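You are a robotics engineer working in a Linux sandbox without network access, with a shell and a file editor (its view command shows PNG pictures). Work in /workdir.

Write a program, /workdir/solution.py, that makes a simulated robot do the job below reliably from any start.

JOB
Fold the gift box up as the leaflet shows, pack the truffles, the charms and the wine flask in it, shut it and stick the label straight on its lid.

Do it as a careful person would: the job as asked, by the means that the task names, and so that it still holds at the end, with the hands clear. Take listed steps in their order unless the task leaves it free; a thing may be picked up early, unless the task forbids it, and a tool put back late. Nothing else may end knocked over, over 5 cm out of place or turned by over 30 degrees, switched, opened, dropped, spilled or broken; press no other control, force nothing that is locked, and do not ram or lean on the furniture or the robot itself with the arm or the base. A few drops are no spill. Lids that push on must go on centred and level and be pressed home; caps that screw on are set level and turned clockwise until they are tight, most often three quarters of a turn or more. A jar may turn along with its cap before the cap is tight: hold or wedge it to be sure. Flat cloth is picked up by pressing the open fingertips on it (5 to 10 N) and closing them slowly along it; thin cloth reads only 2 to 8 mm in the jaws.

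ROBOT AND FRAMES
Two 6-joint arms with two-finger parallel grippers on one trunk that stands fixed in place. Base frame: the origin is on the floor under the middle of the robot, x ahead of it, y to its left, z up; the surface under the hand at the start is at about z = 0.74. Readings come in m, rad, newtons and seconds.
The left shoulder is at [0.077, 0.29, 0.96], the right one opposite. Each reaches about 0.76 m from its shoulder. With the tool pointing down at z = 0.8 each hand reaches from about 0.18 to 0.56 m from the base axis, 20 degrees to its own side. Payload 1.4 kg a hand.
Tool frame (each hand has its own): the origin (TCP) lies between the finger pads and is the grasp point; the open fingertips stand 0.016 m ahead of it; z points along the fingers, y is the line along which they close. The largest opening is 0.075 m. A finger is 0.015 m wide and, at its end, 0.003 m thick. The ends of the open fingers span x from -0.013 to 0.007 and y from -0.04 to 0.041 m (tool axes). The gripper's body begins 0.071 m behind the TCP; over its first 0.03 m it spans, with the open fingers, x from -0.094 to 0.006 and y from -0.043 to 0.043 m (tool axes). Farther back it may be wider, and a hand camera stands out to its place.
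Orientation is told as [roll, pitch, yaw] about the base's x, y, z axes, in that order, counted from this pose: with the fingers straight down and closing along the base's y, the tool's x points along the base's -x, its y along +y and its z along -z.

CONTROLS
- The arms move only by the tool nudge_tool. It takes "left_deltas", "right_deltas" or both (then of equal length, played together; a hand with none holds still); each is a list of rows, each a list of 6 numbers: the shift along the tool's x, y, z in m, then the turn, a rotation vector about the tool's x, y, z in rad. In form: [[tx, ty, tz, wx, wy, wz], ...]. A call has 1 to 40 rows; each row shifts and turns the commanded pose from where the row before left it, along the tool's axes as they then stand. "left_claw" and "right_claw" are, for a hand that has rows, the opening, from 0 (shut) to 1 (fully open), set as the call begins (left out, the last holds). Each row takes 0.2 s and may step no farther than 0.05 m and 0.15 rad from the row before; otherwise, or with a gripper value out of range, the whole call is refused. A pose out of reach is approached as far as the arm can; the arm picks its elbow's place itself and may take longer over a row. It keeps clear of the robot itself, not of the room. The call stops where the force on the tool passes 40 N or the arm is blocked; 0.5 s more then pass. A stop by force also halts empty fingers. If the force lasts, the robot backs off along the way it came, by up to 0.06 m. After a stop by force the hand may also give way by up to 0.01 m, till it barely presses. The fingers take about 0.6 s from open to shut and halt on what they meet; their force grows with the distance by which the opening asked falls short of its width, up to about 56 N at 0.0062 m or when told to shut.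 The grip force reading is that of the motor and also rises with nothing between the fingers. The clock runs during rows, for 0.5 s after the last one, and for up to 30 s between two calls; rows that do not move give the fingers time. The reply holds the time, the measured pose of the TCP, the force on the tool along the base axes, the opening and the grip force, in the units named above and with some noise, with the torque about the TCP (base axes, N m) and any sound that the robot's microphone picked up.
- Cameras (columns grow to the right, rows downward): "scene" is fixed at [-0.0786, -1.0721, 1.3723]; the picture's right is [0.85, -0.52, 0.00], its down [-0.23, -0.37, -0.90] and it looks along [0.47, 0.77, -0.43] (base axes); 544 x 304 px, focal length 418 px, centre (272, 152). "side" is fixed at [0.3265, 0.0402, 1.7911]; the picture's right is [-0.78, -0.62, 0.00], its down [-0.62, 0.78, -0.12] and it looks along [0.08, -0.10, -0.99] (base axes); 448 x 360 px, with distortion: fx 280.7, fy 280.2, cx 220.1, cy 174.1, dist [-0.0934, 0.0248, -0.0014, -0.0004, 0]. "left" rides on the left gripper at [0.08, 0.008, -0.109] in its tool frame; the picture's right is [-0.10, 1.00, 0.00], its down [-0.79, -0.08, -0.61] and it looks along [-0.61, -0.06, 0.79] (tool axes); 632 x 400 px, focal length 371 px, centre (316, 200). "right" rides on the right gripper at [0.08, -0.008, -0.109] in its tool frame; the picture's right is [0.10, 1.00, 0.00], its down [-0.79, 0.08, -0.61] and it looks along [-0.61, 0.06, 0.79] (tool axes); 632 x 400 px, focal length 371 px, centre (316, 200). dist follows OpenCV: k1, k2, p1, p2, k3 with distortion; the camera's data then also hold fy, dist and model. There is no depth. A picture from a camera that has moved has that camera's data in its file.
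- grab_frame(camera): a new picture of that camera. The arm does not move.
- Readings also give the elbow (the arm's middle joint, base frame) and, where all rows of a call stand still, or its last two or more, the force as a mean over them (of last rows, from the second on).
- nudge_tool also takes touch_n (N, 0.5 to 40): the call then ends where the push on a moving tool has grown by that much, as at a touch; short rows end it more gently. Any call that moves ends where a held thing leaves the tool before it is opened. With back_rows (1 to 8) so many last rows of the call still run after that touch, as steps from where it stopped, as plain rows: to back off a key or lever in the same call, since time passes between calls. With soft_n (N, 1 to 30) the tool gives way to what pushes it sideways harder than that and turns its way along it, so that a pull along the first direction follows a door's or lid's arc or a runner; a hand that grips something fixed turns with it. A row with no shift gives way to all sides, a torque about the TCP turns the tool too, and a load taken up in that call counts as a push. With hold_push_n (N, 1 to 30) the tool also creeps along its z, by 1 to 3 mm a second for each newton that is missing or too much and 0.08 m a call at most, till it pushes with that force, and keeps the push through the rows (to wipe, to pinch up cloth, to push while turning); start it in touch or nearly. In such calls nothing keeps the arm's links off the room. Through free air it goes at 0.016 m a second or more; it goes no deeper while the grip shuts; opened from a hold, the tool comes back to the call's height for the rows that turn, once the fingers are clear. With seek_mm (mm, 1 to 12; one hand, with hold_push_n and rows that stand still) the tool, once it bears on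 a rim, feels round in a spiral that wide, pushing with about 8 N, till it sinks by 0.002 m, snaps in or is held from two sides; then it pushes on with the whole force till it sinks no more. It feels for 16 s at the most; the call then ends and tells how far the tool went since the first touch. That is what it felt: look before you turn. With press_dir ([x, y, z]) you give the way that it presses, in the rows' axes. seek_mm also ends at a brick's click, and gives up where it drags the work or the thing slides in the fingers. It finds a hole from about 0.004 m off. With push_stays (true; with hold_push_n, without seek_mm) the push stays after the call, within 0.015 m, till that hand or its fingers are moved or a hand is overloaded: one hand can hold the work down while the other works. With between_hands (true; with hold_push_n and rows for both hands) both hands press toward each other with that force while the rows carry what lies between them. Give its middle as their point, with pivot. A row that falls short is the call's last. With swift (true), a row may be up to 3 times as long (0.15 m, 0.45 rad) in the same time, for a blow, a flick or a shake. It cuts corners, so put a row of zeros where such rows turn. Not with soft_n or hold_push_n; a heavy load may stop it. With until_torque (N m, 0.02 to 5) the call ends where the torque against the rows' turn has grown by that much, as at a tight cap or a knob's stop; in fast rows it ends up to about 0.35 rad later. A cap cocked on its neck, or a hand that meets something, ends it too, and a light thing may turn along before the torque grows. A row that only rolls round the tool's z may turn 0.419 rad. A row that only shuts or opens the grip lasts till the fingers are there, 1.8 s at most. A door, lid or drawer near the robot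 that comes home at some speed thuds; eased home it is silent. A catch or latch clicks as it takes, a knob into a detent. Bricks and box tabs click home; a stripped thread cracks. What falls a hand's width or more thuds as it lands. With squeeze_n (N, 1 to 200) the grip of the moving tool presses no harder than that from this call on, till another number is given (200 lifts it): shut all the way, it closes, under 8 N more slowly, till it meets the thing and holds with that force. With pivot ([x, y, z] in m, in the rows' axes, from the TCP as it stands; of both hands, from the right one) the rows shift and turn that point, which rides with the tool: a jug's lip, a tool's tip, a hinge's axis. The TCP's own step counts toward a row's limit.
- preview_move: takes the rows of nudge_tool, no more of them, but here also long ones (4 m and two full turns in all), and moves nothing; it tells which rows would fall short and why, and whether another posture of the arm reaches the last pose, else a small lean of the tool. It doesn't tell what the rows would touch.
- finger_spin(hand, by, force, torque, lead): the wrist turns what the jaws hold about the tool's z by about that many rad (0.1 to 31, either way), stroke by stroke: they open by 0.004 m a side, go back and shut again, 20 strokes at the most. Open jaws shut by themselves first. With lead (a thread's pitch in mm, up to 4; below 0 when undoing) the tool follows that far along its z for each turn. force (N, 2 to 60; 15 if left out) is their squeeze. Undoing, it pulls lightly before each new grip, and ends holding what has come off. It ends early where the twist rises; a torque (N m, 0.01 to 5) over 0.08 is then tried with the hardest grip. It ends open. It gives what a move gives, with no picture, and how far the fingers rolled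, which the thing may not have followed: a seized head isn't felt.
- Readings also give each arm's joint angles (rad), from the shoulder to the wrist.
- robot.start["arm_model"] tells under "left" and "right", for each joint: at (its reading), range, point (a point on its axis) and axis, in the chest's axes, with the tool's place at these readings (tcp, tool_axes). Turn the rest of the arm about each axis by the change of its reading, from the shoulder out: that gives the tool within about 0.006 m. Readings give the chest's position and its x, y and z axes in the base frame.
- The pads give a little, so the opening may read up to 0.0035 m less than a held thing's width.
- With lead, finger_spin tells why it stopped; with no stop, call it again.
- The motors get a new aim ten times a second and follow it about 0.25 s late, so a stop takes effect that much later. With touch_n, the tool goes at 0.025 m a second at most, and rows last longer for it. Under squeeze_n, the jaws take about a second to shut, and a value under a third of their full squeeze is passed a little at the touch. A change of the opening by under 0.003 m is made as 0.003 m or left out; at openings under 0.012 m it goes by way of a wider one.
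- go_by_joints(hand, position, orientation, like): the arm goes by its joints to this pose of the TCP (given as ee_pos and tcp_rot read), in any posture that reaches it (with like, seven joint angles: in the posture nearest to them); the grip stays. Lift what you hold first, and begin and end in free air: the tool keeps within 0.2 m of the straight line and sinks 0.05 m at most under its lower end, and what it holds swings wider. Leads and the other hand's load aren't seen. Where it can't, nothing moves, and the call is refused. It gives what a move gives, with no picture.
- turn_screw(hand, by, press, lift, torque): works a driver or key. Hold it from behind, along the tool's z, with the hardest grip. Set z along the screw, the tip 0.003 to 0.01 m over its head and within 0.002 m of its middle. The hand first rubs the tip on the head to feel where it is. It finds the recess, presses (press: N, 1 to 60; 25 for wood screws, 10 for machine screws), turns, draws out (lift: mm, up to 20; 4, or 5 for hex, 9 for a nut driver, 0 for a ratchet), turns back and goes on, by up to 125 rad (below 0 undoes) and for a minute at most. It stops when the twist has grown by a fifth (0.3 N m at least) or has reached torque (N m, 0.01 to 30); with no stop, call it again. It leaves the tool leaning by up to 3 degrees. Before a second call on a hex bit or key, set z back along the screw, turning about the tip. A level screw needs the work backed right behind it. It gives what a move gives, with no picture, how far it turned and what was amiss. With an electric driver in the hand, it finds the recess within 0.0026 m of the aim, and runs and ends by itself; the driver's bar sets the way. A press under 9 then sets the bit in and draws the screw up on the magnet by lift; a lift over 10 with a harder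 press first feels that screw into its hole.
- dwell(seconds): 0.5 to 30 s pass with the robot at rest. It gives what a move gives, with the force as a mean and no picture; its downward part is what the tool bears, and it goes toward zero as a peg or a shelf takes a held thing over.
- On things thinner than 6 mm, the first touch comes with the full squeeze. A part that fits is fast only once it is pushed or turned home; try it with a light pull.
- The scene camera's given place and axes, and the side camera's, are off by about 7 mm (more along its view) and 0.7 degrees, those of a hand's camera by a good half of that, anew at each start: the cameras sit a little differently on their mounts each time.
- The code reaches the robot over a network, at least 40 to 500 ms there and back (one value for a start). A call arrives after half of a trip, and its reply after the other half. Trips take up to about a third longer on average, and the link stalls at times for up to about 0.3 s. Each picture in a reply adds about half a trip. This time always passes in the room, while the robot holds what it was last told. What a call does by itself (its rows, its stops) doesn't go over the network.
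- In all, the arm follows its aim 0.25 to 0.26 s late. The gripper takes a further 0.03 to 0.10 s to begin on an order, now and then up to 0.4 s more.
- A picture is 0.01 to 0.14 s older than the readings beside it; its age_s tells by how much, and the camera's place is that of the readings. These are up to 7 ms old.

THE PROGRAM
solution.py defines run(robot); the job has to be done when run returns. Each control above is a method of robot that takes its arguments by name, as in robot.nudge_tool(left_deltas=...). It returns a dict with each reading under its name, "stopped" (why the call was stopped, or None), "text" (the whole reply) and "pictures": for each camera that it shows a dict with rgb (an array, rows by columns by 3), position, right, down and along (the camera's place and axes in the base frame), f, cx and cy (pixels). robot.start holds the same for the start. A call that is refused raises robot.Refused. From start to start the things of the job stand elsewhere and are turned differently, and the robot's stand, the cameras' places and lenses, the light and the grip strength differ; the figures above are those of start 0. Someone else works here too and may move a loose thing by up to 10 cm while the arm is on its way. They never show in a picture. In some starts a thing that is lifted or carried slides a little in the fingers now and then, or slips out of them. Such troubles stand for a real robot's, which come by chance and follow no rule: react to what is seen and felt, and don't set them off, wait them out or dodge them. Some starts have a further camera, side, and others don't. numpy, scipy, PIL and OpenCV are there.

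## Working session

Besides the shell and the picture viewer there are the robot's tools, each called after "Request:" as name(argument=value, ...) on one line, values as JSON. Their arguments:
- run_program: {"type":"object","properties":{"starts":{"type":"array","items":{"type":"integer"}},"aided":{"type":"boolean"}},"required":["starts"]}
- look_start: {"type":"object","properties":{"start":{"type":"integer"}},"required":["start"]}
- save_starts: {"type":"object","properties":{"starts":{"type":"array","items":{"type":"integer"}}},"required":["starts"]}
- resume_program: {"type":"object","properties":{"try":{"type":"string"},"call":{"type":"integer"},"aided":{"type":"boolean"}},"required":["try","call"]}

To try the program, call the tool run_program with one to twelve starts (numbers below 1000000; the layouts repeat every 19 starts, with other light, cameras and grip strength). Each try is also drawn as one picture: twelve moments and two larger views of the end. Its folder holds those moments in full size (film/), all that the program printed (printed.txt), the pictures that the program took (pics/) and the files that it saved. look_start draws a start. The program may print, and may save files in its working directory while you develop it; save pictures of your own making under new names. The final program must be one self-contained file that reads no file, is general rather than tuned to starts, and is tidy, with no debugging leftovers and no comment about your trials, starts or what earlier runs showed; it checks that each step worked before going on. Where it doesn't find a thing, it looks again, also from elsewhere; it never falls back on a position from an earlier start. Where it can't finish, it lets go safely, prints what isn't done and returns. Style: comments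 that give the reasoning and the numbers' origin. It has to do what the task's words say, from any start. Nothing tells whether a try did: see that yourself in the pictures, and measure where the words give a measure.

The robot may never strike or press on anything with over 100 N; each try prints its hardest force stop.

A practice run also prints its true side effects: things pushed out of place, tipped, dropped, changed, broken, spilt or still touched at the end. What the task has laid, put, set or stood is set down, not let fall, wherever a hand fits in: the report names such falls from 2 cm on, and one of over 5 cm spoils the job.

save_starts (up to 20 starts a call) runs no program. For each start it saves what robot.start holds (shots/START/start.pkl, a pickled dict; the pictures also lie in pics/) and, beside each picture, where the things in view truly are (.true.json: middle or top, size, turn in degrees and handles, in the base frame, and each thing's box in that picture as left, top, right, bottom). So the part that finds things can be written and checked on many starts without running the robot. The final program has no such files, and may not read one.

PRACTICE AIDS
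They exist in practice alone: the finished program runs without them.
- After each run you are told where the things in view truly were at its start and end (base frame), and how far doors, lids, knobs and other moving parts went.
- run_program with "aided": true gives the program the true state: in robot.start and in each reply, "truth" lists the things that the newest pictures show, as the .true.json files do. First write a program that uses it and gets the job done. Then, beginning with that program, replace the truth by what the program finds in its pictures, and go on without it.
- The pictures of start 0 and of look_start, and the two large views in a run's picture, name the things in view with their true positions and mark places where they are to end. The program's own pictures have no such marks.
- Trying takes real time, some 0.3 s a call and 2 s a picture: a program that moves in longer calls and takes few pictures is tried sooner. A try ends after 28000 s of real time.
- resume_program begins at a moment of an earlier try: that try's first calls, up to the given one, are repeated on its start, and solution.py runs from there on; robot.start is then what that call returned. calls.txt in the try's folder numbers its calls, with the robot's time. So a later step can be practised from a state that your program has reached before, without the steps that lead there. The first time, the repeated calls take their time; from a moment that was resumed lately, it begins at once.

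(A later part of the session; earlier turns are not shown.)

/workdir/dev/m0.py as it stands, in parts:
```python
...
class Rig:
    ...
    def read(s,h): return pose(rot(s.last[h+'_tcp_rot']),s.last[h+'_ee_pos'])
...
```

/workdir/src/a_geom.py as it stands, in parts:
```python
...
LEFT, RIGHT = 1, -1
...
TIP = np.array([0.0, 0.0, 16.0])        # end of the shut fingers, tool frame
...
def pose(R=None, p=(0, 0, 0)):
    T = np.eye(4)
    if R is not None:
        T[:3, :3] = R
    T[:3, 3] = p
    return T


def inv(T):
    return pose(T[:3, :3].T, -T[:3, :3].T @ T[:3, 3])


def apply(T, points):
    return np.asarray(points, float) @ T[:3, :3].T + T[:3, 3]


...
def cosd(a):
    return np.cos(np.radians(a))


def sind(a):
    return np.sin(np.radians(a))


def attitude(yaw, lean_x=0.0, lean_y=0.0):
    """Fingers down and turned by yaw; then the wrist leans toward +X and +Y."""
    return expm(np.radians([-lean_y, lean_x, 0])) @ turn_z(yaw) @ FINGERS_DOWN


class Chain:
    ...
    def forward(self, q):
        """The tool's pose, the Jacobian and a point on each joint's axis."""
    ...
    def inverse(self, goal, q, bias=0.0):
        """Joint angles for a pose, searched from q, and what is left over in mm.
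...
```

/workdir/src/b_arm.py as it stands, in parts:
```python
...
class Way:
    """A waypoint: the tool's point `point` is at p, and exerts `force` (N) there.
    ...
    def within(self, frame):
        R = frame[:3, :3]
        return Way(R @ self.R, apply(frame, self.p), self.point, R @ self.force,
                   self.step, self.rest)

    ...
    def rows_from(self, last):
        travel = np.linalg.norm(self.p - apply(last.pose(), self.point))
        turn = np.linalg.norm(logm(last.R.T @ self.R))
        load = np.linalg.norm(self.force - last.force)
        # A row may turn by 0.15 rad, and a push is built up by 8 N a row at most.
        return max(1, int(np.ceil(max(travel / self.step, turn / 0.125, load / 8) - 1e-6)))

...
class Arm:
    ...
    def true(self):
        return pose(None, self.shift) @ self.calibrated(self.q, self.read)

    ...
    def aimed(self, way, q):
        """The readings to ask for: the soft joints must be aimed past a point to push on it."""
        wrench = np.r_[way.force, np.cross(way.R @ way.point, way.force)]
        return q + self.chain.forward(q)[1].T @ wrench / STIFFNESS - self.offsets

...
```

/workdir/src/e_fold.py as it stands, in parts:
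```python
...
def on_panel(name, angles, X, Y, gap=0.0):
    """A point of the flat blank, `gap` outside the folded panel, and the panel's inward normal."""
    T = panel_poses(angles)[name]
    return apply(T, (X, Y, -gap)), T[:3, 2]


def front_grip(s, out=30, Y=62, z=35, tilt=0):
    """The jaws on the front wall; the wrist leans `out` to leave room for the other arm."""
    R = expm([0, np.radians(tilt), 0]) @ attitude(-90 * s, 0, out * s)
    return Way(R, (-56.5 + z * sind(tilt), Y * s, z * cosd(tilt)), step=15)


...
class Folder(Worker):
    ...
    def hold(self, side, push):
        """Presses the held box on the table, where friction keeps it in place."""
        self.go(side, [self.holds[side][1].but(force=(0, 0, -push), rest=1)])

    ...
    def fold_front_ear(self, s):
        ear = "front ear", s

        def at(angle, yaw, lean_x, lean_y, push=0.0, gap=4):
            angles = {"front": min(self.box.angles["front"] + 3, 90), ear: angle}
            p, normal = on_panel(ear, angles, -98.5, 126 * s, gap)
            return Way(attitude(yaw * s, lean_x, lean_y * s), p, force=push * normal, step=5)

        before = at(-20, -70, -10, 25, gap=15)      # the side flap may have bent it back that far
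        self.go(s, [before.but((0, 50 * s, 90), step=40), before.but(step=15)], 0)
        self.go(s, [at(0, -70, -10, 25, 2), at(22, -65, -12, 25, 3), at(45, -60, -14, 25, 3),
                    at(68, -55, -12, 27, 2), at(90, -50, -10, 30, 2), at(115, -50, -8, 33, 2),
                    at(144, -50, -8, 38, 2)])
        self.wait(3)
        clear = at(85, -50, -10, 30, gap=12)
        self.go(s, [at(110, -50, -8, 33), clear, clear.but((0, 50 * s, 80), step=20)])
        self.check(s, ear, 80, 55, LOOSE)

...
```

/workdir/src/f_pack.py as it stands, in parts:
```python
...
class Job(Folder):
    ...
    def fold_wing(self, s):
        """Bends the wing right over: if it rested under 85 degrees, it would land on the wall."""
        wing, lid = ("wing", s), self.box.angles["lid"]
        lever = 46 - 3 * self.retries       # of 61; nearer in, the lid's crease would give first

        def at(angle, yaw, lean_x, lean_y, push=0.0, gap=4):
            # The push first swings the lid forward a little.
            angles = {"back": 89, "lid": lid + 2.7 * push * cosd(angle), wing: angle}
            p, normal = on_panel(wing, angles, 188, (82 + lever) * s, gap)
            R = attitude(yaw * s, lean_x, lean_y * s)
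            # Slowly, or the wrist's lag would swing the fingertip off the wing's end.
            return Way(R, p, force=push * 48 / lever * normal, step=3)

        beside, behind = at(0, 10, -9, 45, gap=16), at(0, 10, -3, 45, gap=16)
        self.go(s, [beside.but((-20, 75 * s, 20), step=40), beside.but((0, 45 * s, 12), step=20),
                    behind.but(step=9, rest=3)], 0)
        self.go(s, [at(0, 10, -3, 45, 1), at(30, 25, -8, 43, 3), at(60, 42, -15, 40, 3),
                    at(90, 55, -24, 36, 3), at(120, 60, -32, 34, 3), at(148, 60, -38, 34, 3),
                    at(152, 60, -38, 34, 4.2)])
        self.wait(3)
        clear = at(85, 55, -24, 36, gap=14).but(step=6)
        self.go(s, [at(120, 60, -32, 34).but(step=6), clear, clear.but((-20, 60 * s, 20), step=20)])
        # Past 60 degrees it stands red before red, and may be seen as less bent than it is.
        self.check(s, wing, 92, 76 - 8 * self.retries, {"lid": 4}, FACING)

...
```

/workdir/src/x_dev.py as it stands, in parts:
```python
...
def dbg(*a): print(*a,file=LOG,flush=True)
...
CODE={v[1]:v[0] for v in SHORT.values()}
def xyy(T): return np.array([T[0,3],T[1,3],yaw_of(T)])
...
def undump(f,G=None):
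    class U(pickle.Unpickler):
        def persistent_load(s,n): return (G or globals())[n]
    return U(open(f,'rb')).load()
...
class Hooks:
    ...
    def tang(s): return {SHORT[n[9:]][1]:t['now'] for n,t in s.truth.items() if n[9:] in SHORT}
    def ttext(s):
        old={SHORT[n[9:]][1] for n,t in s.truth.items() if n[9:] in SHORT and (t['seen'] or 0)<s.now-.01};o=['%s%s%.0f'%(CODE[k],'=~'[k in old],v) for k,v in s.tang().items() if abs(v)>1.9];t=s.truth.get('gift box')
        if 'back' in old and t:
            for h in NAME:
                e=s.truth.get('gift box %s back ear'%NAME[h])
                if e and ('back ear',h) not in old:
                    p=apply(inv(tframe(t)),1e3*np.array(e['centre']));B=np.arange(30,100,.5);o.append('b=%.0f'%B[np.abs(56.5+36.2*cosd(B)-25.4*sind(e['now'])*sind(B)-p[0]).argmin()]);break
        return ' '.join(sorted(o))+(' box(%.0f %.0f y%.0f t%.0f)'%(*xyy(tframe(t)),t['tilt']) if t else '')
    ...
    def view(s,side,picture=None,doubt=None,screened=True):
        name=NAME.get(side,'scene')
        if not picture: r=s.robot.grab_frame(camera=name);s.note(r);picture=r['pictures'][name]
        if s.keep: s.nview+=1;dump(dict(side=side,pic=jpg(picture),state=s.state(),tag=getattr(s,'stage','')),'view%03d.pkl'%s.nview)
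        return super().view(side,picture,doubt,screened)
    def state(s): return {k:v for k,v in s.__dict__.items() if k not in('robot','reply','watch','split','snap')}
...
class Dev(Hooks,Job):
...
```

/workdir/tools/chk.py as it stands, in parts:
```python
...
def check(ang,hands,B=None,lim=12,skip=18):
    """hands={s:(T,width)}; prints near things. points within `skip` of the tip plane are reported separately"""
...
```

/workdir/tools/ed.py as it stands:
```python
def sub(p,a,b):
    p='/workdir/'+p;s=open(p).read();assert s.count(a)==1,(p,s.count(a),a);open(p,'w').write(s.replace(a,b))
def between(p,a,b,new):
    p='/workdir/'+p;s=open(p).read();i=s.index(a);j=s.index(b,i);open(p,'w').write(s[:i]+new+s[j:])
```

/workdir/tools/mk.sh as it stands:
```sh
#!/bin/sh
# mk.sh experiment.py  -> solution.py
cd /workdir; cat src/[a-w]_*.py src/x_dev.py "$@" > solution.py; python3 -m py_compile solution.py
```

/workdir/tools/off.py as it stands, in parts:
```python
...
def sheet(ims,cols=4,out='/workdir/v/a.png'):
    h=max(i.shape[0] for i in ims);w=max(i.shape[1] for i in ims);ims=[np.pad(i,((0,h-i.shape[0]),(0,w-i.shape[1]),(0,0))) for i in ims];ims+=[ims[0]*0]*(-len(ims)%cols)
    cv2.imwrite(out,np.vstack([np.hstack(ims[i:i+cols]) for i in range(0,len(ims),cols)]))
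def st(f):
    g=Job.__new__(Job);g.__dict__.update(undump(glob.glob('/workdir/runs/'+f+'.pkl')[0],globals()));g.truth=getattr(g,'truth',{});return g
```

```bash
cd /workdir && ls runs/144_start256/film; sed -n '128,136p' runs/144_start256/calls.txt | cut -c1-400; grep -a -B3 -A2 "leant" runs/144_start258/dbg.txt | cut -c1-170; grep -a -B2 -A3 "fold_wing L TROUBLE" runs/144_start2*/dbg.txt | sed 's/runs.144_start//; s/dbg.txt.//; s/B[~=].*lo[~=]90//' | cut -c1-170; cat tools/chk.py | head -60
```

```text
00_0s.png
01_24s.png
02_58s.png
03_72s.png
04_86s.png
05_109s.png
06_138s.png
07_162s.png
08_209s.png
09_248s.png
10_294s.png
11_324s.png
128 278.4 s grab_frame
129 278.6 s grab_frame
130 281.9 s nudge_tool
131 286.9 s nudge_tool
132 289.2 s nudge_tool
133 290.2 s nudge_tool
134 293.8 s nudge_tool
135 293.9 s grab_frame
136 294.0 s grab_frame
    look R v79 q0.99  e(1.1 6.0 y0.2) ri+4 rt-3 rw-3 lt-3 L+3 sh [-1.0 -0.0 -1.8]
730 c310 fold_wing R | B~89 F~89 L~-6 lbe~90 lfe~90 li~88 lo~90 lt~93 rbe~90 rfe~90 ri~86 ro~90 rt~93 rw~94 box(343 -3 y9 t0)
    look L v81 q0.98  e(1.6 4.3 y0.2) ri+4 rt-3 L+4 sh [-1.9  2.6  0.9]
   !! the right forearm leant on something, up to 8 N
   !! the right forearm leant on something, up to 6 N
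   !! the right forearm leant on something, up to 8 N
    look L v83 q0.90  e(1.1 5.1 y0.0) ri+4 rt-3 lw+56 sh [0.1 1.3 1.3]
778 c327 fold_wing L TROUBLE the crease has not stayed bent | B~91 F~90 L~5 lbe~90 lfe~90 li~88 lo~90 lt~92 lw~35 rbe~90 rfe~90 ri~86 ro~90 rt~93 rw~94 box(340 -5 y11 t0)
246/    look L v83 q0.93  e(-1.0 -3.1 y-0.0) rt-3 ri+4 L+3 sh [-2.6  1.0  1.4]
246/    look L v85 q0.76  e(-2.0 -0.9 y-0.3) rt-3 ri+4 L-6 lw+54 sh [0.5 2.0 1.4]
246/739 c338 fold_wing L TROUBLE the crease has not stayed bent |  lt~92 lw~38 rbe~90 rfe~90 ri~86 ro~90 rt~93 rw~93 box(367 -17 y21 t0)
246/    look L v87 q0.92  e(-1.3 -3.0 y0.4) rt-3 ri+4 L-3 lw+9 sh [-1.6  2.4  2.7]
246/    look L v89 q0.93  e(-1.1 -3.2 y0.4) rt-3 ri+4 L-5 sh [ 0.6  0.7 -0.9]
246/773 c350 fold_wing L |  lt~92 lw~93 rbe~90 rfe~90 ri~86 ro~90 rt~93 rw~93 box(368 -16 y19 t0)
--
248/    settle off 3.5
248/    look L v85 q0.77  e(-1.5 1.0 y0.1) li+3 rt-3 ri+4 L-4 lw+55 sh [1.5 1.6 1.3]
248/754 c335 fold_wing L TROUBLE the crease has not stayed bent |  lt~92 lw~37 rbe=90 rfe~90 ri~86 ro~90 rt~93 rw~91 box(365 -12 y20 t0)
248/    look L v87 q0.93  e(-0.3 -1.8 y0.1) li+3 rt-3 ri+4 lw+10 sh [0.0 1.1 2.9]
248/    look L v89 q0.88  e(-0.1 -1.5 y-0.3) li+3 rt-3 ri+4 L-4 lw-4 sh [ 2.1 -0.8  0.4]
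248/788 c347 fold_wing L |  lt~92 lw~96 rbe~90 rfe~90 ri~86 ro~90 rt~93 rw~91 box(365 -11 y20 t0)
--
258/   !! the right forearm leant on something, up to 8 N
258/    look L v83 q0.90  e(1.1 5.1 y0.0) ri+4 rt-3 lw+56 sh [0.1 1.3 1.3]
258/778 c327 fold_wing L TROUBLE the crease has not stayed bent |  lt~92 lw~35 rbe~90 rfe~90 ri~86 ro~90 rt~93 rw~94 box(340 -5 y11 t0)
258/    look L v85 q0.98  e(1.7 4.5 y-0.2) ri+4 rt-3 sh [-0.4  3.5  3.0]
258/    look L v87 q0.99  e(1.4 4.8 y-0.4) ri+4 rt-3 lw+4 sh [-0.0  2.3 -1.6]
258/814 c339 fold_wing L |  lt~92 lw~90 rbe~90 rfe~90 ri~86 ro~90 rt~93 rw~94 box(342 -5 y10 t0)
import sys,pickle;sys.path.insert(0,'/workdir/src')
from a_geom import *
from scipy.spatial import ConvexHull,cKDTree
np.set_printoptions(precision=1,floatmode='fixed',suppress=True,linewidth=170)
_m=pickle.load(open('/workdir/v/state7.pkl','rb'))['model'];CH={s:Chain(_m[NAME[s]],pose(None,(0,0,960))) for s in(1,-1)}
def hullpts(V,step=4):
    V=np.array(V,float);H=ConvexHull(V);o=[]
    for t in V[H.simplices]:
        n=int(max(np.linalg.norm(t-np.roll(t,1,0),axis=1))/step)+1
        o+=[t[0]+(t[1]-t[0])*i/n+(t[2]-t[0])*j/n for i in range(n+1) for j in range(n+1-i)]
    o=np.array(o);return o[np.unique((o/step*1.5).round(),axis=0,return_index=True)[1]]
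def boxp(x,y,z): return [(a,b,c) for a in x for b in y for c in z]
SEC=[(16,-6,3),(0,-19,6),(-10,-28,11),(-21,-37,17),(-41,-63,25),(-54,-92,25)]
FING=np.vstack([hullpts([(x,y,z) for z,xs,t in SEC[i:i+2] for x in(xs,5.5) for y in(0,t if x>0 or z>-5 else t*.6)],2.5) for i in range(5)])
BODY=np.vstack([hullpts(boxp((-92,6),(-50,50),(-55,-80)),5),hullpts(boxp((-94,6),(-43,43),(-71,-101)),5),
  hullpts([(-44+30*cosd(a),30*sind(a),z) for a in range(0,360,30) for z in(-80,-200)],6),hullpts(boxp((64,96),(-24,24),(-93,-127)),5),hullpts(boxp((0,70),(-15,15),(-105,-125)),6)])
def handpts(w): return np.vstack([FING+[0,w/2,0],(FING+[0,w/2,0])*[1,-1,1],BODY])
def armpts(s,T,B):
    q,e=CH[s].inverse(B@T,CH[s].at);P=apply(inv(B),CH[s].forward(q)[2]);return q,e,np.vstack([np.linspace(P[2],P[3],14),np.linspace(P[3],apply(T,(-44,0,-170)),5)])
def bulge(s,T,B,q):
    _,J,P=CH[s].forward(q);u=J[3:,4];c=apply(B@T,(-44,0,-186));u=u*np.sign(u@(P[4]-c)) if np.linalg.norm(P[4]-c)>25 else u;a=J[3:,3];b=np.cross(u,a)
    return apply(inv(B),[c+u*l+31*(a*cosd(t)+b*sind(t)) for l in range(0,80,13) for t in range(0,360,20)])
_t=np.linspace(0,1,8)[:,None];_G=np.arange(56)//8;_X=[60,0,-18,10,33,63,7,56,-104,-42,-42,-52,92,-126,45,42,35,34,20,69,9]
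def ctl(s,T):
    """spheres of the controller's self-collision model, T in base frame"""
    x=_X;q,e=CH[s].inverse(T,CH[s].at);_,J,P=CH[s].forward(q);A=J[3:].T;c=apply(T,(-44,0,-170));u=P[4]-apply(T,(-44,0,-166));u/=np.linalg.norm(u);f=P[3]-P[2];f/=np.linalg.norm(f);n=np.cross(f,A[3]);n*=np.sign(n[2])
    S=[(P[2]+n*x[0],P[3]+n*x[1]-f*x[2]),(P[3]-A[3]*x[3],P[3]+A[3]*x[3]),(P[3]+u*x[4],c+u*x[5]),(c-u*x[6],c+u*x[7]),(c,apply(T,(-44,0,x[8]))),(apply(T,(x[9],0,x[11])),apply(T,(x[10],0,x[11]))),(apply(T,(x[12],0,x[13])),)*2]
    return np.vstack([a+(b-a)*_t for a,b in S]),np.repeat(x[14:21],8),e,np.degrees(np.minimum(q-CH[s].range[:,0],CH[s].range[:,1]-q))
def ctld(a,b): return (np.linalg.norm(a[0][:,None]-b[0],axis=2)-a[1][:,None]-b[1]+np.where((_G[:,None]>=5)&(_G>=5),1e3,0)).min()
def shelf(W): return np.hypot(np.maximum(W[:,0]-120,0),np.maximum(W[:,2]-870,0)).min()-48
def pdist(name,T,P):
    L=apply(inv(T),P);O=np.array(PANELS[name][3],float);A=O[None];D=np.roll(O,-1,0)[None]-A;R=L[:,None,:2]-A
    t=np.clip((R*D).sum(2)/(D*D).sum(2),0,1);d=np.linalg.norm(R-t[...,None]*D,axis=2).min(1)
    c=D[...,0]*R[...,1]-D[...,1]*R[...,0];ins=(c>=0).all(1)|(c<=0).all(1)
    return np.hypot(np.where(ins,0,d),L[:,2]-1)
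_pp=panel_poses
def panel_poses(a): return {k:a.get('root',np.eye(4))@v for k,v in _pp(a).items()}
def flipT(th):
    R=expm([0,np.radians(th),0]);p=np.array([56.5,0,1]);return pose(R,p-R@p)
def nm(n): return n if isinstance(n,str) else n[0].replace(' ear','E')+'LR'[n[1]<0]
def tool(R,p,pt=TIP): return pose(R,p)@pose(None,-np.array(pt,float))
def check(ang,hands,B=None,lim=12,skip=18):
    """hands={s:(T,width)}; prints near things. points within `skip` of the tip plane are reported separately"""
    B=planar(340,0,0) if B is None else B;PP=panel_poses(ang);o=[];C={}
    for s,(T,w) in hands.items():
        H=handpts(w);P=apply(T,H);far=H[:,2]<16-skip;q,e,A=armpts(s,T,B);r=[];U=bulge(s,T,B,q);H=np.vstack([H,apply(inv(T),U)]);P=np.vstack([P,U]);far=H[:,2]<16-skip;C[s]=(P,A)
        mg=np.degrees(np.minimum(q-CH[s].range[:,0],CH[s].range[:,1]-q))
        if e>1 or mg.min()<6: r.append('REACH e%.0f j%d:%.0f'%(e,mg.argmin()+1,mg.min()))
        if P[far,2].min()<lim-4: r.append('table:%.0f'%P[far,2].min())
        sh=shelf(apply(B,P))
        if sh<10: r.append('shelf:%.0f'%sh)
        for n in PANELS:
            d=pdist(n,PP[n],P);da=pdist(n,PP[n],A).min()-38;k=np.where(far,d,99).argmin()
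            if d[k]<lim: r.append('%s:%.0f@%d,%d,%d'%(nm(n),d[k],*H[k]))
            elif d.min()<lim/2: r.append('(%s:%.0f)'%(nm(n),d.min()))
            if da<lim: r.append('%s:arm%.0f'%(nm(n),da))
        o.append('LR'[s<0]+' '+' '.join(r))
    if len(C)==2:
        d=cKDTree(C[1][0]).query(C[-1][0])[0].min();d=min(d,cKDTree(C[1][1]).query(C[-1][1])[0].min()-76,*[cKDTree(C[s][0]).query(C[-s][1])[0].min()-38 for s in C]);o.append('hands:%.0f ctl:%.0f'%(d,ctld(*[ctl(s,B@hands[s][0]) for s in C])))
    return ' | '.join(o)
```

View /workdir/runs/144_start256/film.png

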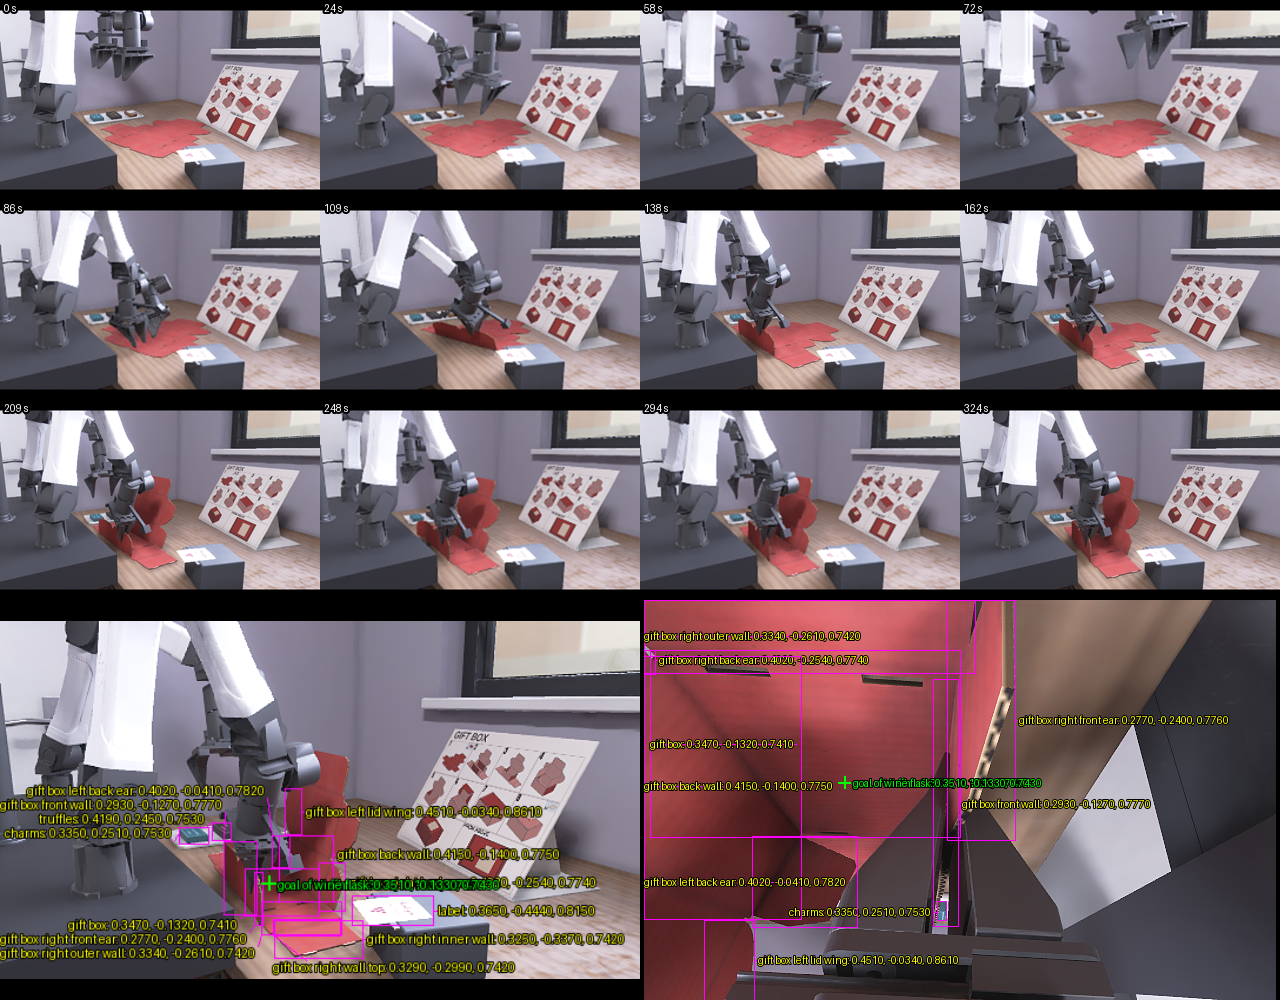

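```bash
cd /workdir && tools/py - <<'E'
from off import *
import chk
for run in ('144_start256','144_start264','144_start247','142_start252'):
    c=[l.split()[1] for l in open('runs/%s/dbg.txt'%run) if 'fold_front_ear L' in l][0]
    g=st(run+'/'+c);s=1;ear='front ear',1
    B=g.box.frame;R=g.arm[-1];TR=inv(B)@R.true()
    print(run,xyy(B),'R tip',apply(TR,TIP),'z',TR[:3,2],'ang',{CODE[k]:round(v) for k,v in g.box.angles.items()})
    def at(angle, yaw, lean_x, lean_y, push=0.0, gap=4):
        angles = {"front": min(g.box.angles["front"] + 3, 90), ear: angle}
        p, normal = on_panel(ear, angles, -98.5, 126 * s, gap)
        return Way(attitude(yaw * s, lean_x, lean_y * s), p, force=push * normal, step=5)
    last=at(-20, -70, -10, 25, gap=15);n=0
    for a in [(0, -70, -10, 25, 2), (22, -65, -12, 25, 3), (45, -60, -14, 25, 3),(68, -55, -12, 27, 2), (90, -50, -10, 30, 2), (115, -50, -8, 33, 2),(144, -50, -8, 38, 2)]:
        w=at(*a);n+=w.rows_from(last);last=w
        ang={'front':92,'back':68,'lid':5,('back ear',1):75,ear:a[0]}
        if run=='144_start256' or a[0] in(68,90,144):print(' ',n,a[0],w.p,chk.check(ang,{1:(w.pose(),0),-1:(TR,2)},B)[:150])
E
```

```text
144_start256 [ 336.4 -116.7   -0.6] R tip [-55.0 -71.3  32.2] z [-0.0  0.5 -0.9] ang {'F': 90, 'L': 5, 'B': 69, 'lfe': -21, 'rfe': -5, 'lbe': 77}
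  5 0 [-61.5 126.0  43.0] L frontEL:2@-13,7,-2 | R front:0@-3,1,-27 frontER:0@1,1,-27 | hands:86 ctl:124
  8 22 [-47.7 125.3  43.0] L frontEL:2@-20,0,-2 | R front:0@-3,1,-27 frontER:0@1,1,-27 | hands:85 ctl:124
  11 45 [-34.6 119.0  43.0] L frontEL:2@-19,-6,-2 | R front:0@-3,1,-27 frontER:0@1,1,-27 | hands:79 ctl:121
  14 68 [-25.0 108.1  43.0] L frontEL:2@-13,-7,-2 | R front:0@-3,1,-27 frontER:0@1,1,-27 | hands:74 ctl:116
  17 90 [-20.5  95.0  43.0] L frontEL:3@-12,-7,-2 | R front:0@-3,1,-27 frontER:0@1,1,-27 | hands:70 ctl:111
  21 115 [-21.8  79.3  43.0] L front:12@5,-17,-22 frontEL:3@-10,-7,-2 | R front:0@-3,1,-27 frontER:0@1,1,-27 | hands:62 ctl:101
  25 144 [-31.3  63.8  43.0] L front:2@5,-16,-20 frontEL:0@5,-10,-13 | R front:0@-3,1,-27 frontER:0@1,1,-27 | hands:58 ctl:90
144_start264 [ 326.9 -147.1    0.8] R tip [-56.1 -66.5  34.9] z [ 0.0  0.5 -0.9] ang {'F': 90, 'L': -2, 'B': 68, 'lfe': -14, 'rfe': -8, 'lbe': 77}
  14 68 [-25.0 108.1  43.0] L frontEL:2@-13,-7,-2 | R front:0@0,-2,-21 frontER:0@5,-2,-26 | hands:71 ctl:116
  17 90 [-20.5  95.0  43.0] L frontEL:3@-12,-7,-2 | R front:0@0,-2,-21 frontER:0@5,-2,-26 | hands:66 ctl:112
  25 144 [-31.3  63.8  43.0] L front:2@5,-16,-20 frontEL:0@5,-10,-13 | R front:0@0,-2,-21 frontER:0@5,-2,-26 | hands:54 ctl:91
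144_start247 [330.5 -78.7  -2.2] R tip [-56.9 -64.3  34.6] z [-0.0  0.5 -0.9] ang {'F': 90, 'L': -1, 'B': 69, 'lfe': -14, 'rfe': -7, 'lbe': 77}
  14 68 [-25.0 108.1  43.0] L frontEL:2@-13,-7,-2 | R front:0@5,-2,-24 frontER:0@5,-2,-26 | hands:70 ctl:115
  17 90 [-20.5  95.0  43.0] L frontEL:3@-12,-7,-2 | R front:0@5,-2,-24 frontER:0@5,-2,-26 | hands:65 ctl:111
  25 144 [-31.3  63.8  43.0] L front:2@5,-16,-20 frontEL:0@5,-10,-13 | R front:0@5,-2,-24 frontER:0@5,-2,-26 | hands:53 ctl:89
142_start252 [329.6 -99.7  -0.6] R tip [-57.7 -64.1  34.3] z [ 0.0  0.5 -0.9] ang {'F': 90, 'L': 0, 'B': 67, 'lfe': -18, 'rfe': -5, 'lbe': 76}
  14 68 [-25.0 108.1  43.0] L frontEL:2@-13,-7,-2 | R front:0@-8,-3,-10 frontER:0@5,-4,-28 | hands:69 ctl:114
  17 90 [-20.5  95.0  43.0] L frontEL:3@-12,-7,-2 | R front:0@-8,-3,-10 frontER:0@5,-4,-28 | hands:65 ctl:110
  25 144 [-31.3  63.8  43.0] L front:2@5,-16,-20 frontEL:0@5,-10,-13 | R front:0@-8,-3,-10 frontER:0@5,-4,-28 | hands:53 ctl:89
```

```bash
cd /workdir && sed -n 165,200p src/a_geom.py; cat > dev/p8.py <<'E'
def run(robot):
    g=robot.g=Dev(robot,'144_start256/c129',129);g.watch=g.split=('fold_front_ear',);g.snap=True
    try: g.fold_front_ear(1)
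    except Trouble as t: dbg('T',t)
E
tools/mk.sh dev/p8.py
```

```text
def _make_panels():
    """name: (parent, point on the crease, axis that folds it up, flat outline).

    The floor is 113 by 187 and the walls are 71 high. A side flap makes a double wall: its
    outer panel, a top 7 wide, and an inner panel whose tabs click into the floor.
    """
    panels = {
        "floor": (None, None, None, _both([(-56.5, 93.4), (56.5, 93.4)])),
        "front": ("floor", (-56.5, 0), (0, 1), _both([(-127.5, 90), (-56.5, 90)])),
        "back": ("floor", (56.5, 0), (0, -1), _both([(56.5, 90), (127.5, 90)])),
        "lid": ("back", (127.5, 0), (0, -1), _both([(127.5, 82), (237, 82)])),
        "tuck": ("lid", (237, 0), (0, -1),
                 _both([(237, 77), (278, 77), (289, 74), (297, 66), (300, 55)])),
    }
    ear = [(60, 90), (60, 140.8), (110, 140.8), (123.3, 117), (125.5, 90)]
    wing = [(129, 82), (131, 92), (135.5, 103), (142.7, 113.5), (152, 124), (163, 134),
            (175.5, 143), (208, 143), (230, 82)]
    for s in (LEFT, RIGHT):
        for name, parent, y, outline in (
                ("front ear", "front", 90, [(-x, y) for x, y in ear]),
                ("back ear", "back", 90, ear),
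                ("wing", "lid", 82, wing),
                ("outer", "floor", 93.4,
                 [(-58.4, 93.4), (-58.4, 164.4), (58.4, 164.4), (58.4, 93.4)]),
                ("top", ("outer", s), 164.4,
                 [(-54.6, 164.4), (-54.6, 171.2), (54.6, 171.2), (54.6, 164.4)]),
                ("inner", ("top", s), 171.2,
                 [(-54.6, 171.2), (-51, 239.5), (51, 239.5), (54.6, 171.2)])):
            panels[name, s] = (parent, (0, s * y), (s, 0), [(u, s * v) for u, v in outline])
    return panels


PANELS = _make_panels()
CARD = (-0.2, 2.8)                      # heights of the flat card's two red faces
```

Request:
resume_program(try="144_start256", call=129, aided=true)

```text
start 256: the program ran to its end; ended at 291 s after 16 calls; force stops 2, the hardest at 41 N; side effects: gift box front is still touched; gift box right front ear is still touched; gift box left front ear is still touched; picture: runs/145_start256/film.png
truly, at the start (base frame, m): gift box middle [0.432, -0.109, 0.741], turned -71.0 degrees; truffles middle [0.419, 0.245, 0.753], turned -94.0 degrees; gift box inside top [0.436, -0.108, 0.743], turned -71.0 degrees; charms middle [0.335, 0.251, 0.753], turned -94.0 degrees; wine flask middle [0.504, 0.239, 0.755], turned -4.0 degrees; label middle [0.365, -0.444, 0.815], turned -109.0 degrees; gift box front wall middle [0.345, -0.139, 0.741], turned to 0.0 degrees (shut 90.0, open 0.0); gift box left front ear middle [0.309, -0.03, 0.741], turned to -0.0 degrees (shut 90.0, open 0.0); gift box left inner wall middle [0.364, 0.085, 0.741], turned to 0.0 degrees (shut 90.0, open 0.0); gift box right front ear middle [0.384, -0.248, 0.741], turned to -0.0 degrees (shut 90.0, open 0.0); gift box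 left wall top middle [0.377, 0.049, 0.741], turned to 0.0 degrees (shut 90.0, open 0.0); gift box left outer wall middle [0.39, 0.013, 0.741], turned to -0.0 degrees (shut 90.0, open 0.0); gift tray middle [0.419, 0.245, 0.746], turned -94.0 degrees; gift box right outer wall middle [0.475, -0.231, 0.741], turned to -0.0 degrees (shut 90.0, open 0.0); gift box left back ear middle [0.48, 0.029, 0.741], turned to 0.0 degrees (shut 90.0, open 0.0); gift box right wall top middle [0.487, -0.268, 0.741], turned to 0.0 degrees (shut 90.0, open 0.0)
truly, at the end (base frame, m): gift box middle [0.34, -0.121, 0.741], turned -93.0 degrees; truffles middle [0.419, 0.245, 0.753], turned -94.0 degrees; gift box inside top [0.344, -0.121, 0.743], turned -93.0 degrees; charms middle [0.335, 0.251, 0.753], turned -94.0 degrees; wine flask middle [0.504, 0.239, 0.755], turned -4.0 degrees; label middle [0.365, -0.444, 0.815], turned -109.0 degrees; gift box left front ear middle [0.31, -0.012, 0.775], turned to 48.9 degrees (shut 90.0, open 0.0); gift box right front ear middle [0.275, -0.232, 0.776], turned to -8.1 degrees (shut 90.0, open 0.0); gift box left outer wall middle [0.347, 0.008, 0.741], turned to 0.0 degrees (shut 90.0, open 0.0); gift box front wall middle [0.285, -0.118, 0.777], turned to 93.0 degrees (shut 90.0, open 0.0); gift box right outer wall middle [0.333, -0.25, 0.742], turned to 0.4 degrees (shut 90.0, open 0.0); gift box left wall top middle [0.349, 0.047, 0.742], turned to 0.3 degrees (shut 90.0, open 0.0); gift box left back ear middle [0.391, -0.027, 0.782], turned to 74.9 degrees (shut 90.0, open 0.0); gift box left inner wall middle [0.351, 0.085, 0.742], turned to 0.0 degrees (shut 90.0, open 0.0); gift box right wall top middle [0.33, -0.288, 0.742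], turned to 0.0 degrees (shut 90.0, open 0.0); gift box right back ear middle [0.402, -0.24, 0.773], turned to 0.2 degrees (shut 90.0, open 0.0)
truly, parts that move: gift box front wall turns from 90 (shut) to 0 (open) degrees: 0 at the start, -64.2 to 150.8 on the way, 93 at the end; gift box left front ear turns from 90 (shut) to 0 (open) degrees: -0 at the start, -40.5 to 56.8 on the way, 48.9 at the end; gift box left inner wall turns from 90 (shut) to 0 (open) degrees: 0 at the start, -0.1 to 0 on the way, 0 at the end; gift box right front ear turns from 90 (shut) to 0 (open) degrees: -0 at the start, -43 to 1.5 on the way, -8.1 at the end; gift box left wall top turns from 90 (shut) to 0 (open) degrees: 0 at the start, -0.1 to 0.3 on the way, 0.3 at the end; gift box left outer wall turns from 90 (shut) to 0 (open) degrees: -0 at the start, -0.7 to 2 on the way, 0 at the end; gift box right outer wall turns from 90 (shut) to 0 (open) degrees: -0 at the start, -3.8 to 2.1 on the way, 0.4 at the end; gift box left back ear turns from 90 (shut) to 0 (open) degrees: 0 at the start, 0 to 132.3 on the way, 74.9 at the end
```

```bash
cd /workdir && cut -c1-200 runs/145_start256/dbg.txt | sed 's/rbe.*//'; tools/py - <<'E'
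from off import *
fs=sorted(glob.glob('runs/145_start256/pics/*left.png'))
sheet([cv2.resize(cv2.imread(f),None,fx=.62,fy=.62,interpolation=cv2.INTER_AREA) for f in fs[-8:]],4)
E
```

```text
      c131 L [-84 168 133]>[-86 168 132] F[ 3 -2 -1] w0 v38 | B~68 F~93 L~5 lbe~75 lfe~-20 rfe~-8 box(335 -113 y0 t0)
      c133 L [-84 118  43]>[-86 120  43] F[-2  1  1] w0 v39 | B~68 F~93 L~5 lbe~75 lfe~-20 rfe~-8 box(335 -113 y0 t0)
      c135 L [-62 126  43]>[-57 124  44] F[-2  1  0] w0 v40 | B~68 F~93 L~5 lbe~75 lfe~8 rfe~-8 box(335 -114 y-1 t0)
      c137 L [-48 125  43]>[-43 122  45] F[-4  1  0] w0 v41 | B~68 F~93 L~5 lbe~75 lfe~28 rfe~-8 box(337 -115 y-2 t0)
      c139 L [-35 119  43]>[-34 114  45] F[-3  2  0] w0 v42 | B~68 F~93 L~5 lbe~75 lfe~51 rfe~-8 box(337 -115 y-2 t0)
      c141 L [-25 108  43]>[-33 109  44] F[-7 10 10] w0 v43 | B~68 F~93 L~5 lbe~75 lfe~56 rfe~-8 box(338 -117 y-2 t0)
      c143 L [-20  95  43]>[-37 105  43] F[-6 14 20] w0 v44 | B~68 F~93 L~5 lbe~75 lfe~57 rfe~-8 box(339 -117 y-3 t0)
   !! stopped in row 4 (left hand): the force on the tool passed its limit at 41 N (the readings are from after the stop); the commanded pose is now the measured one
      c145 L [-41 107  41]>[-41 107  41] F[1 2 2] w0 v45 | B~68 F~93 L~5 lbe~75 lfe~48 rfe~-8 box(340 -121 y-3 t0)
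291 c129 fold_front_ear L TROUBLE stopped in row 4 (left hand): the force on the tool passed its limit at 41 N (the readings are from after the stop); the commanded pose is now the measured one | B~68
T stopped in row 4 (left hand): the force on the tool passed its limit at 41 N (the readings are from after the stop); the commanded pose is now the measured one
```

View /workdir/v/a.png

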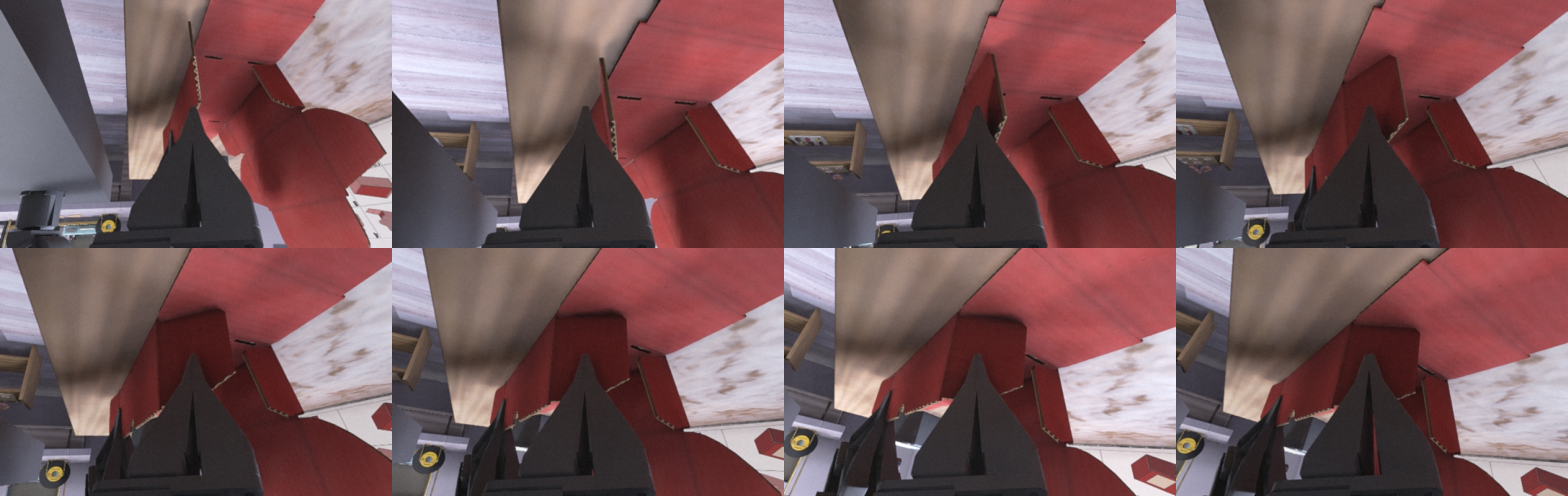

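```bash
cd /workdir && tools/py - <<'E'
from ed import *
f='src/e_fold.py'
sub(f,'''        ear = "front ear", s

        def at(''','''        ear = "front ear", s
        if s == LEFT:       # with the wall past 92 degrees, the ear's corner would jam on the side flap
            tilt = -3 - 3 * self.retries
            self.holds[RIGHT] = self.holds[RIGHT][0], front_grip(RIGHT, tilt=tilt)
            self.hold(RIGHT, 8)
            self.box.angles["front"] = 90 + tilt

        def at(''')
E
tools/py - <<'E'
from off import *
import chk
for run in ('144_start258','144_start246','144_start248','144_start265','144_start264','144_start247'):
    c=[l.split()[1] for l in open('runs/%s/dbg.txt'%run) if 'fold_wing L' in l][0]
    g=st(run+'/'+c);s=1;wing='wing',1;lid=g.box.angles['lid'];lever=46
    B=g.box.frame;R=g.arm[-1];TR=inv(B)@R.true()
    print(run,xyy(B),'lid',round(lid),'true',g.tang().get('lid'),'shift',g.arm[1].shift,'Rtip',apply(TR,TIP))
    def at(angle, yaw, lean_x, lean_y, push=0.0, gap=4):
        angles = {"back": 89, "lid": lid + 2.7 * push * cosd(angle), wing: angle}
        p, normal = on_panel(wing, angles, 188, (82 + lever) * s, gap)
        R = attitude(yaw * s, lean_x, lean_y * s)
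        return Way(R, p, force=push * 48 / lever * normal, step=3)
    q=g.arm[1].q
    for a in [(0, 10, -3, 45, 1), (30, 25, -8, 43, 3), (60, 42, -15, 40, 3),(90, 55, -24, 36, 3), (120, 60, -32, 34, 3), (148, 60, -38, 34, 3),(152, 60, -38, 34, 4.2)]:
        w=at(*a);ang={'front':89,'back':89,'lid':lid,wing:a[0]}
        A=g.arm[1];W=w.within(B);q,e=A.chain.inverse(W.pose(),q);qa=A.aimed(W,q)+A.offsets;d=apply(inv(B)@A.chain.forward(qa)[0],TIP)-w.p
        if run[-3:] in('258','246') or a[0] in(90,152):print('  ',a[0],w.p,'q',np.degrees(q).round(),'ff',d,chk.check(ang,{1:(w.pose(),0),-1:(TR,2)},B).split('|')[-1])
E
```

```text
Traceback (most recent call last):
  File "<stdin>", line 7, in <module>
AttributeError: 'Job' object has no attribute 'tang'
```

```bash
cd /workdir && cat > /tmp/w.py <<'E'
from off import *
import chk
for run in ('144_start258','144_start246','144_start248','144_start265','144_start264','144_start247'):
    c=[l.split()[1] for l in open('runs/%s/dbg.txt'%run) if 'fold_wing L' in l][0]
    g=st(run+'/'+c);s=1;wing='wing',1;lid=g.box.angles['lid'];lever=46
    B=g.box.frame;R=g.arm[-1];TR=inv(B)@R.true()
    print(run,xyy(B),'lid',round(lid),'true',Hooks.tang(g).get('lid'),'shift',g.arm[1].shift,'Rtip',apply(TR,TIP))
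    def at(angle, yaw, lean_x, lean_y, push=0.0, gap=4):
        angles = {"back": 89, "lid": lid + 2.7 * push * cosd(angle), wing: angle}
        p, normal = on_panel(wing, angles, 188, (82 + lever) * s, gap)
        R = attitude(yaw * s, lean_x, lean_y * s)
        return Way(R, p, force=push * 48 / lever * normal, step=3)
    q=g.arm[1].q
    for a in [(0, 10, -3, 45, 1), (30, 25, -8, 43, 3), (60, 42, -15, 40, 3),(90, 55, -24, 36, 3), (120, 60, -32, 34, 3), (148, 60, -38, 34, 3),(152, 60, -38, 34, 4.2)]:
        w=at(*a);ang={'front':89,'back':89,'lid':lid,wing:a[0]}
        A=g.arm[1];W=w.within(B);q,e=A.chain.inverse(W.pose(),q);qa=A.aimed(W,q)+A.offsets;d=apply(inv(B)@A.chain.forward(qa)[0],TIP)-w.p
        if run[-3:] in('258','246') or a[0] in(90,152):print('  ',a[0],w.p,'q',np.degrees(q).round(),'ff',d,chk.check(ang,{1:(w.pose(),0),-1:(TR,2)},B).split('|')[-1])
E
tools/py - < /tmp/w.py; grep -a "fold_wing" runs/14[24]_*/dbg.txt | sed 's/runs.14._start//; s/.dbg.txt://; s/TROUBLE.*|/X/' | awk '{o=$1" "$4" "$5; for(i=5;i<=NF;i++) if($i~/^(L|lw|rw)[~=]/) o=o" "$i; printf "%s; ", o} END{print ""}'
```

```text
144_start258 [344.6   1.3   9.2] lid -2 true -6.1 shift [-1.9  2.6  0.9] Rtip [-57.8 -47.5  43.2]
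   0 [ 63.5 128.0 132.4] q [  4.0  20.0 118.0  26.0  47.0  29.0] ff [-4.0 -0.2  0.3]  hands:166 ctl:215
   30 [ 35.3 124.3 131.2] q [  6.0  11.0 131.0  16.0  51.0  48.0] ff [-11.1  -2.7   2.2]  hands:153 ctl:209
   60 [ 19.7 109.3 132.1] q [ 11.0   2.0 142.0   4.0  59.0  71.0] ff [-7.3 -4.9  4.0]  hands:134 ctl:195
   90 [ 15.4  87.0 135.1] q [ 20.0  -4.0 150.0  -6.0  72.0  91.0] ff [-1.2 -6.5  6.7]  hands:111 ctl:172
   120 [ 23.6  63.3 137.5] q [ 28.0  -2.0 152.0 -15.0  83.0 100.0] ff [ 4.4 -5.3  8.5]  hands:90 ctl:149
   148 [ 40.4  45.6 136.6] q [ 31.0   3.0 151.0 -25.0  89.0 101.0] ff [ 7.6 -1.0  7.1]  hands:71 ctl:133
   152 [ 46.5  43.7 136.9] q [ 31.0   4.0 149.0 -24.0  89.0 101.0] ff [10.8 -0.1  8.5]  hands:70 ctl:130
144_start246 [369.0 -15.1  19.0] lid -3 true -6.1 shift [-2.6  1.0  1.4] Rtip [-55.7 -45.3  45.8]
   0 [ 64.3 128.0 132.3] q [  6.0  14.0 126.0  13.0  52.0  44.0] ff [-4.3  0.1  0.2]  hands:164 ctl:224
   30 [ 36.1 124.3 131.5] q [ 10.0   6.0 138.0   4.0  58.0  63.0] ff [-11.3  -1.9   2.0]  hands:151 ctl:214
   60 [ 20.5 109.3 132.6] q [ 17.0  -0.0 147.0  -4.0  68.0  86.0] ff [-6.7 -5.1  4.7]  hands:132 ctl:195
   90 [ 16.2  87.0 135.7] q [ 28.0  -3.0 150.0 -10.0  83.0 104.0] ff [-0.6 -7.7  8.4]  hands:109 ctl:170
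   120 [ 24.5  63.3 137.9] q [ 35.0   0.0 149.0 -15.0  95.0 112.0] ff [ 4.3 -6.1  9.3]  hands:88 ctl:143
   148 [ 41.2  45.6 136.8] q [ 37.0   6.0 147.0 -23.0 101.0 111.0] ff [ 7.5 -1.2  6.9]  hands:68 ctl:125
   152 [ 47.3  43.7 137.0] q [ 36.0   7.0 146.0 -23.0 100.0 110.0] ff [10.6 -0.1  8.0]  hands:67 ctl:122
144_start248 [365.9  -7.4  19.3] lid -3 true -6.4 shift [-0.4 -0.2  2.4] Rtip [-55.1 -47.6  48.2]
   90 [ 16.6  87.0 135.9] q [ 27.0  -5.0 151.0  -9.0  83.0 104.0] ff [-0.6 -7.6  8.3]  hands:111 ctl:172
   152 [ 47.7  43.7 137.1] q [ 35.0   5.0 148.0 -23.0 100.0 110.0] ff [10.5 -0.1  7.9]  hands:67 ctl:125
144_start265 [369.0  -8.8  19.2] lid -3 true -5.6 shift [-2.4  0.8  1.3] Rtip [-56.3 -45.7  45.5]
   90 [ 16.0  87.0 135.5] q [ 27.0  -4.0 151.0  -9.0  83.0 104.0] ff [-0.6 -7.6  8.3]  hands:109 ctl:170
   152 [ 47.0  43.7 137.0] q [ 35.0   6.0 147.0 -23.0 100.0 110.0] ff [10.6 -0.2  8.1]  hands:67 ctl:123
144_start264 [346.5 -22.1  12.5] lid -3 true -5.4 shift [-0.4  2.2  1.6] Rtip [-55.8 -45.3  45.3]
   90 [ 16.3  87.0 135.7] q [ 27.0  -3.0 150.0  -9.0  79.0  99.0] ff [-0.7 -7.2  7.7]  hands:108 ctl:169
   152 [ 47.4  43.7 137.0] q [ 36.0   6.0 147.0 -24.0  96.0 106.0] ff [10.7 -0.1  8.2]  hands:67 ctl:124
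144_start247 [339.3   6.2   8.4] lid -3 true -5.7 shift [0.2 1.5 1.8] Rtip [-57.1 -44.7  46.4]
   90 [ 15.7  87.0 135.3] q [ 19.0  -4.0 150.0  -5.0  71.0  89.0] ff [-1.3 -6.4  6.5]  hands:108 ctl:169
   152 [ 46.8  43.7 136.9] q [ 30.0   3.0 151.0 -24.0  87.0 100.0] ff [10.8  0.0  8.4]  hands:66 ctl:127
250787 R | L~-6 rw~99; 250838 L | lw~94 rw~99; 251711 R | L~-6 rw~94; 251758 L | lw~92 rw~94; 252740 R | L~-6 rw~94; 252788 L | lw~92 rw~94; 253754 R | L~-6 rw~92; 253804 L | lw~93 rw~92; 254728 R | L~-6 rw~95; 254777 L | L~-6 lw~95 rw~95; 257769 R | L~-6 rw~96; 257819 L | lw~94 rw~96; 260787 R | L~-6 rw~92; 260837 L | lw~95 rw~92; 261665 R | L~-6 rw~96; 261711 L | lw~92 rw~96; 263745 R | L~-6 rw~96; 263796 L | lw~95 rw~96; 246693 R | L~-6 rw~95; 246739 L X L~5 lw~38 rw~93; 246773 L | lw~93 rw~93; 247810 R | L~-6 rw~98; 247862 L | lw~93 rw~98; 248707 R | L~-6 rw~92; 248754 L X L~5 lw~37 rw~91; 248788 L | L~2 lw~96 rw~91; 249773 R | L~-6 rw~95; 249823 L | L~-6 lw~93 rw~95; 255770 R | L~-6 rw~96; 255819 L | lw~91 rw~96; 258730 R | L~-6 rw~94; 258778 L X L~5 lw~35 rw~94; 258814 L | lw~90 rw~94; 262845 R | L~-6 rw~97; 262899 L | L~-6 lw~95 rw~97; 264783 R | L~-5 rw~98; 264834 L | L~-6 lw~95 rw~98; 265785 R | L~-6 rw~99; 265837 L | lw~95 rw~99; 
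```

```bash
cd /workdir && tools/py - <<'E'
from ed import *
f='src/f_pack.py'
sub(f,'''        lever = 46 - 3 * self.retries       # of 61; nearer in, the lid's crease would give first

        def at(angle, yaw, lean_x, lean_y, push=0.0, gap=4):
''','''
        def at(angle, yaw, lean_x, lean_y, push=0.0, gap=4):
            # The wing is 61 mm long. Pushed near its crease, it would bend the lid's instead, but
            # not while it stands square to the lid, where the finger is most apt to slip off.
            lever = 46 - 6 * sind(angle) ** 2 - 3 * self.retries
''')
E
cat > dev/p9.py <<'E'
def run(robot):
    R={'258':327,'246':338,'248':335}
    import glob
    for k,c in R.items():
        st=undump('/workdir/runs/144_start%s/c%d.pkl'%(k,c))
        if np.abs(st['arm'][-1].read[:3,3]-1e3*np.array(robot.start['right_ee_pos'])).max()<1.5: break
    g=robot.g=Dev(robot,'144_start%s/c%d'%(k,c),c);g.watch=('fold_wing',)
    w=g.wait
    def wait(t): w(t);g.view(None);g.view(-1);g.view(1);dbg('held',g.ttext())
    g.wait=wait;g.state=lambda:{k:v for k,v in Hooks.state(g).items() if k not in('wait','state')}
    try: g.fold_wing(1)
    except Trouble as t: dbg('T',t)
E
tools/mk.sh dev/p9.py
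```

```text
(no output)
```

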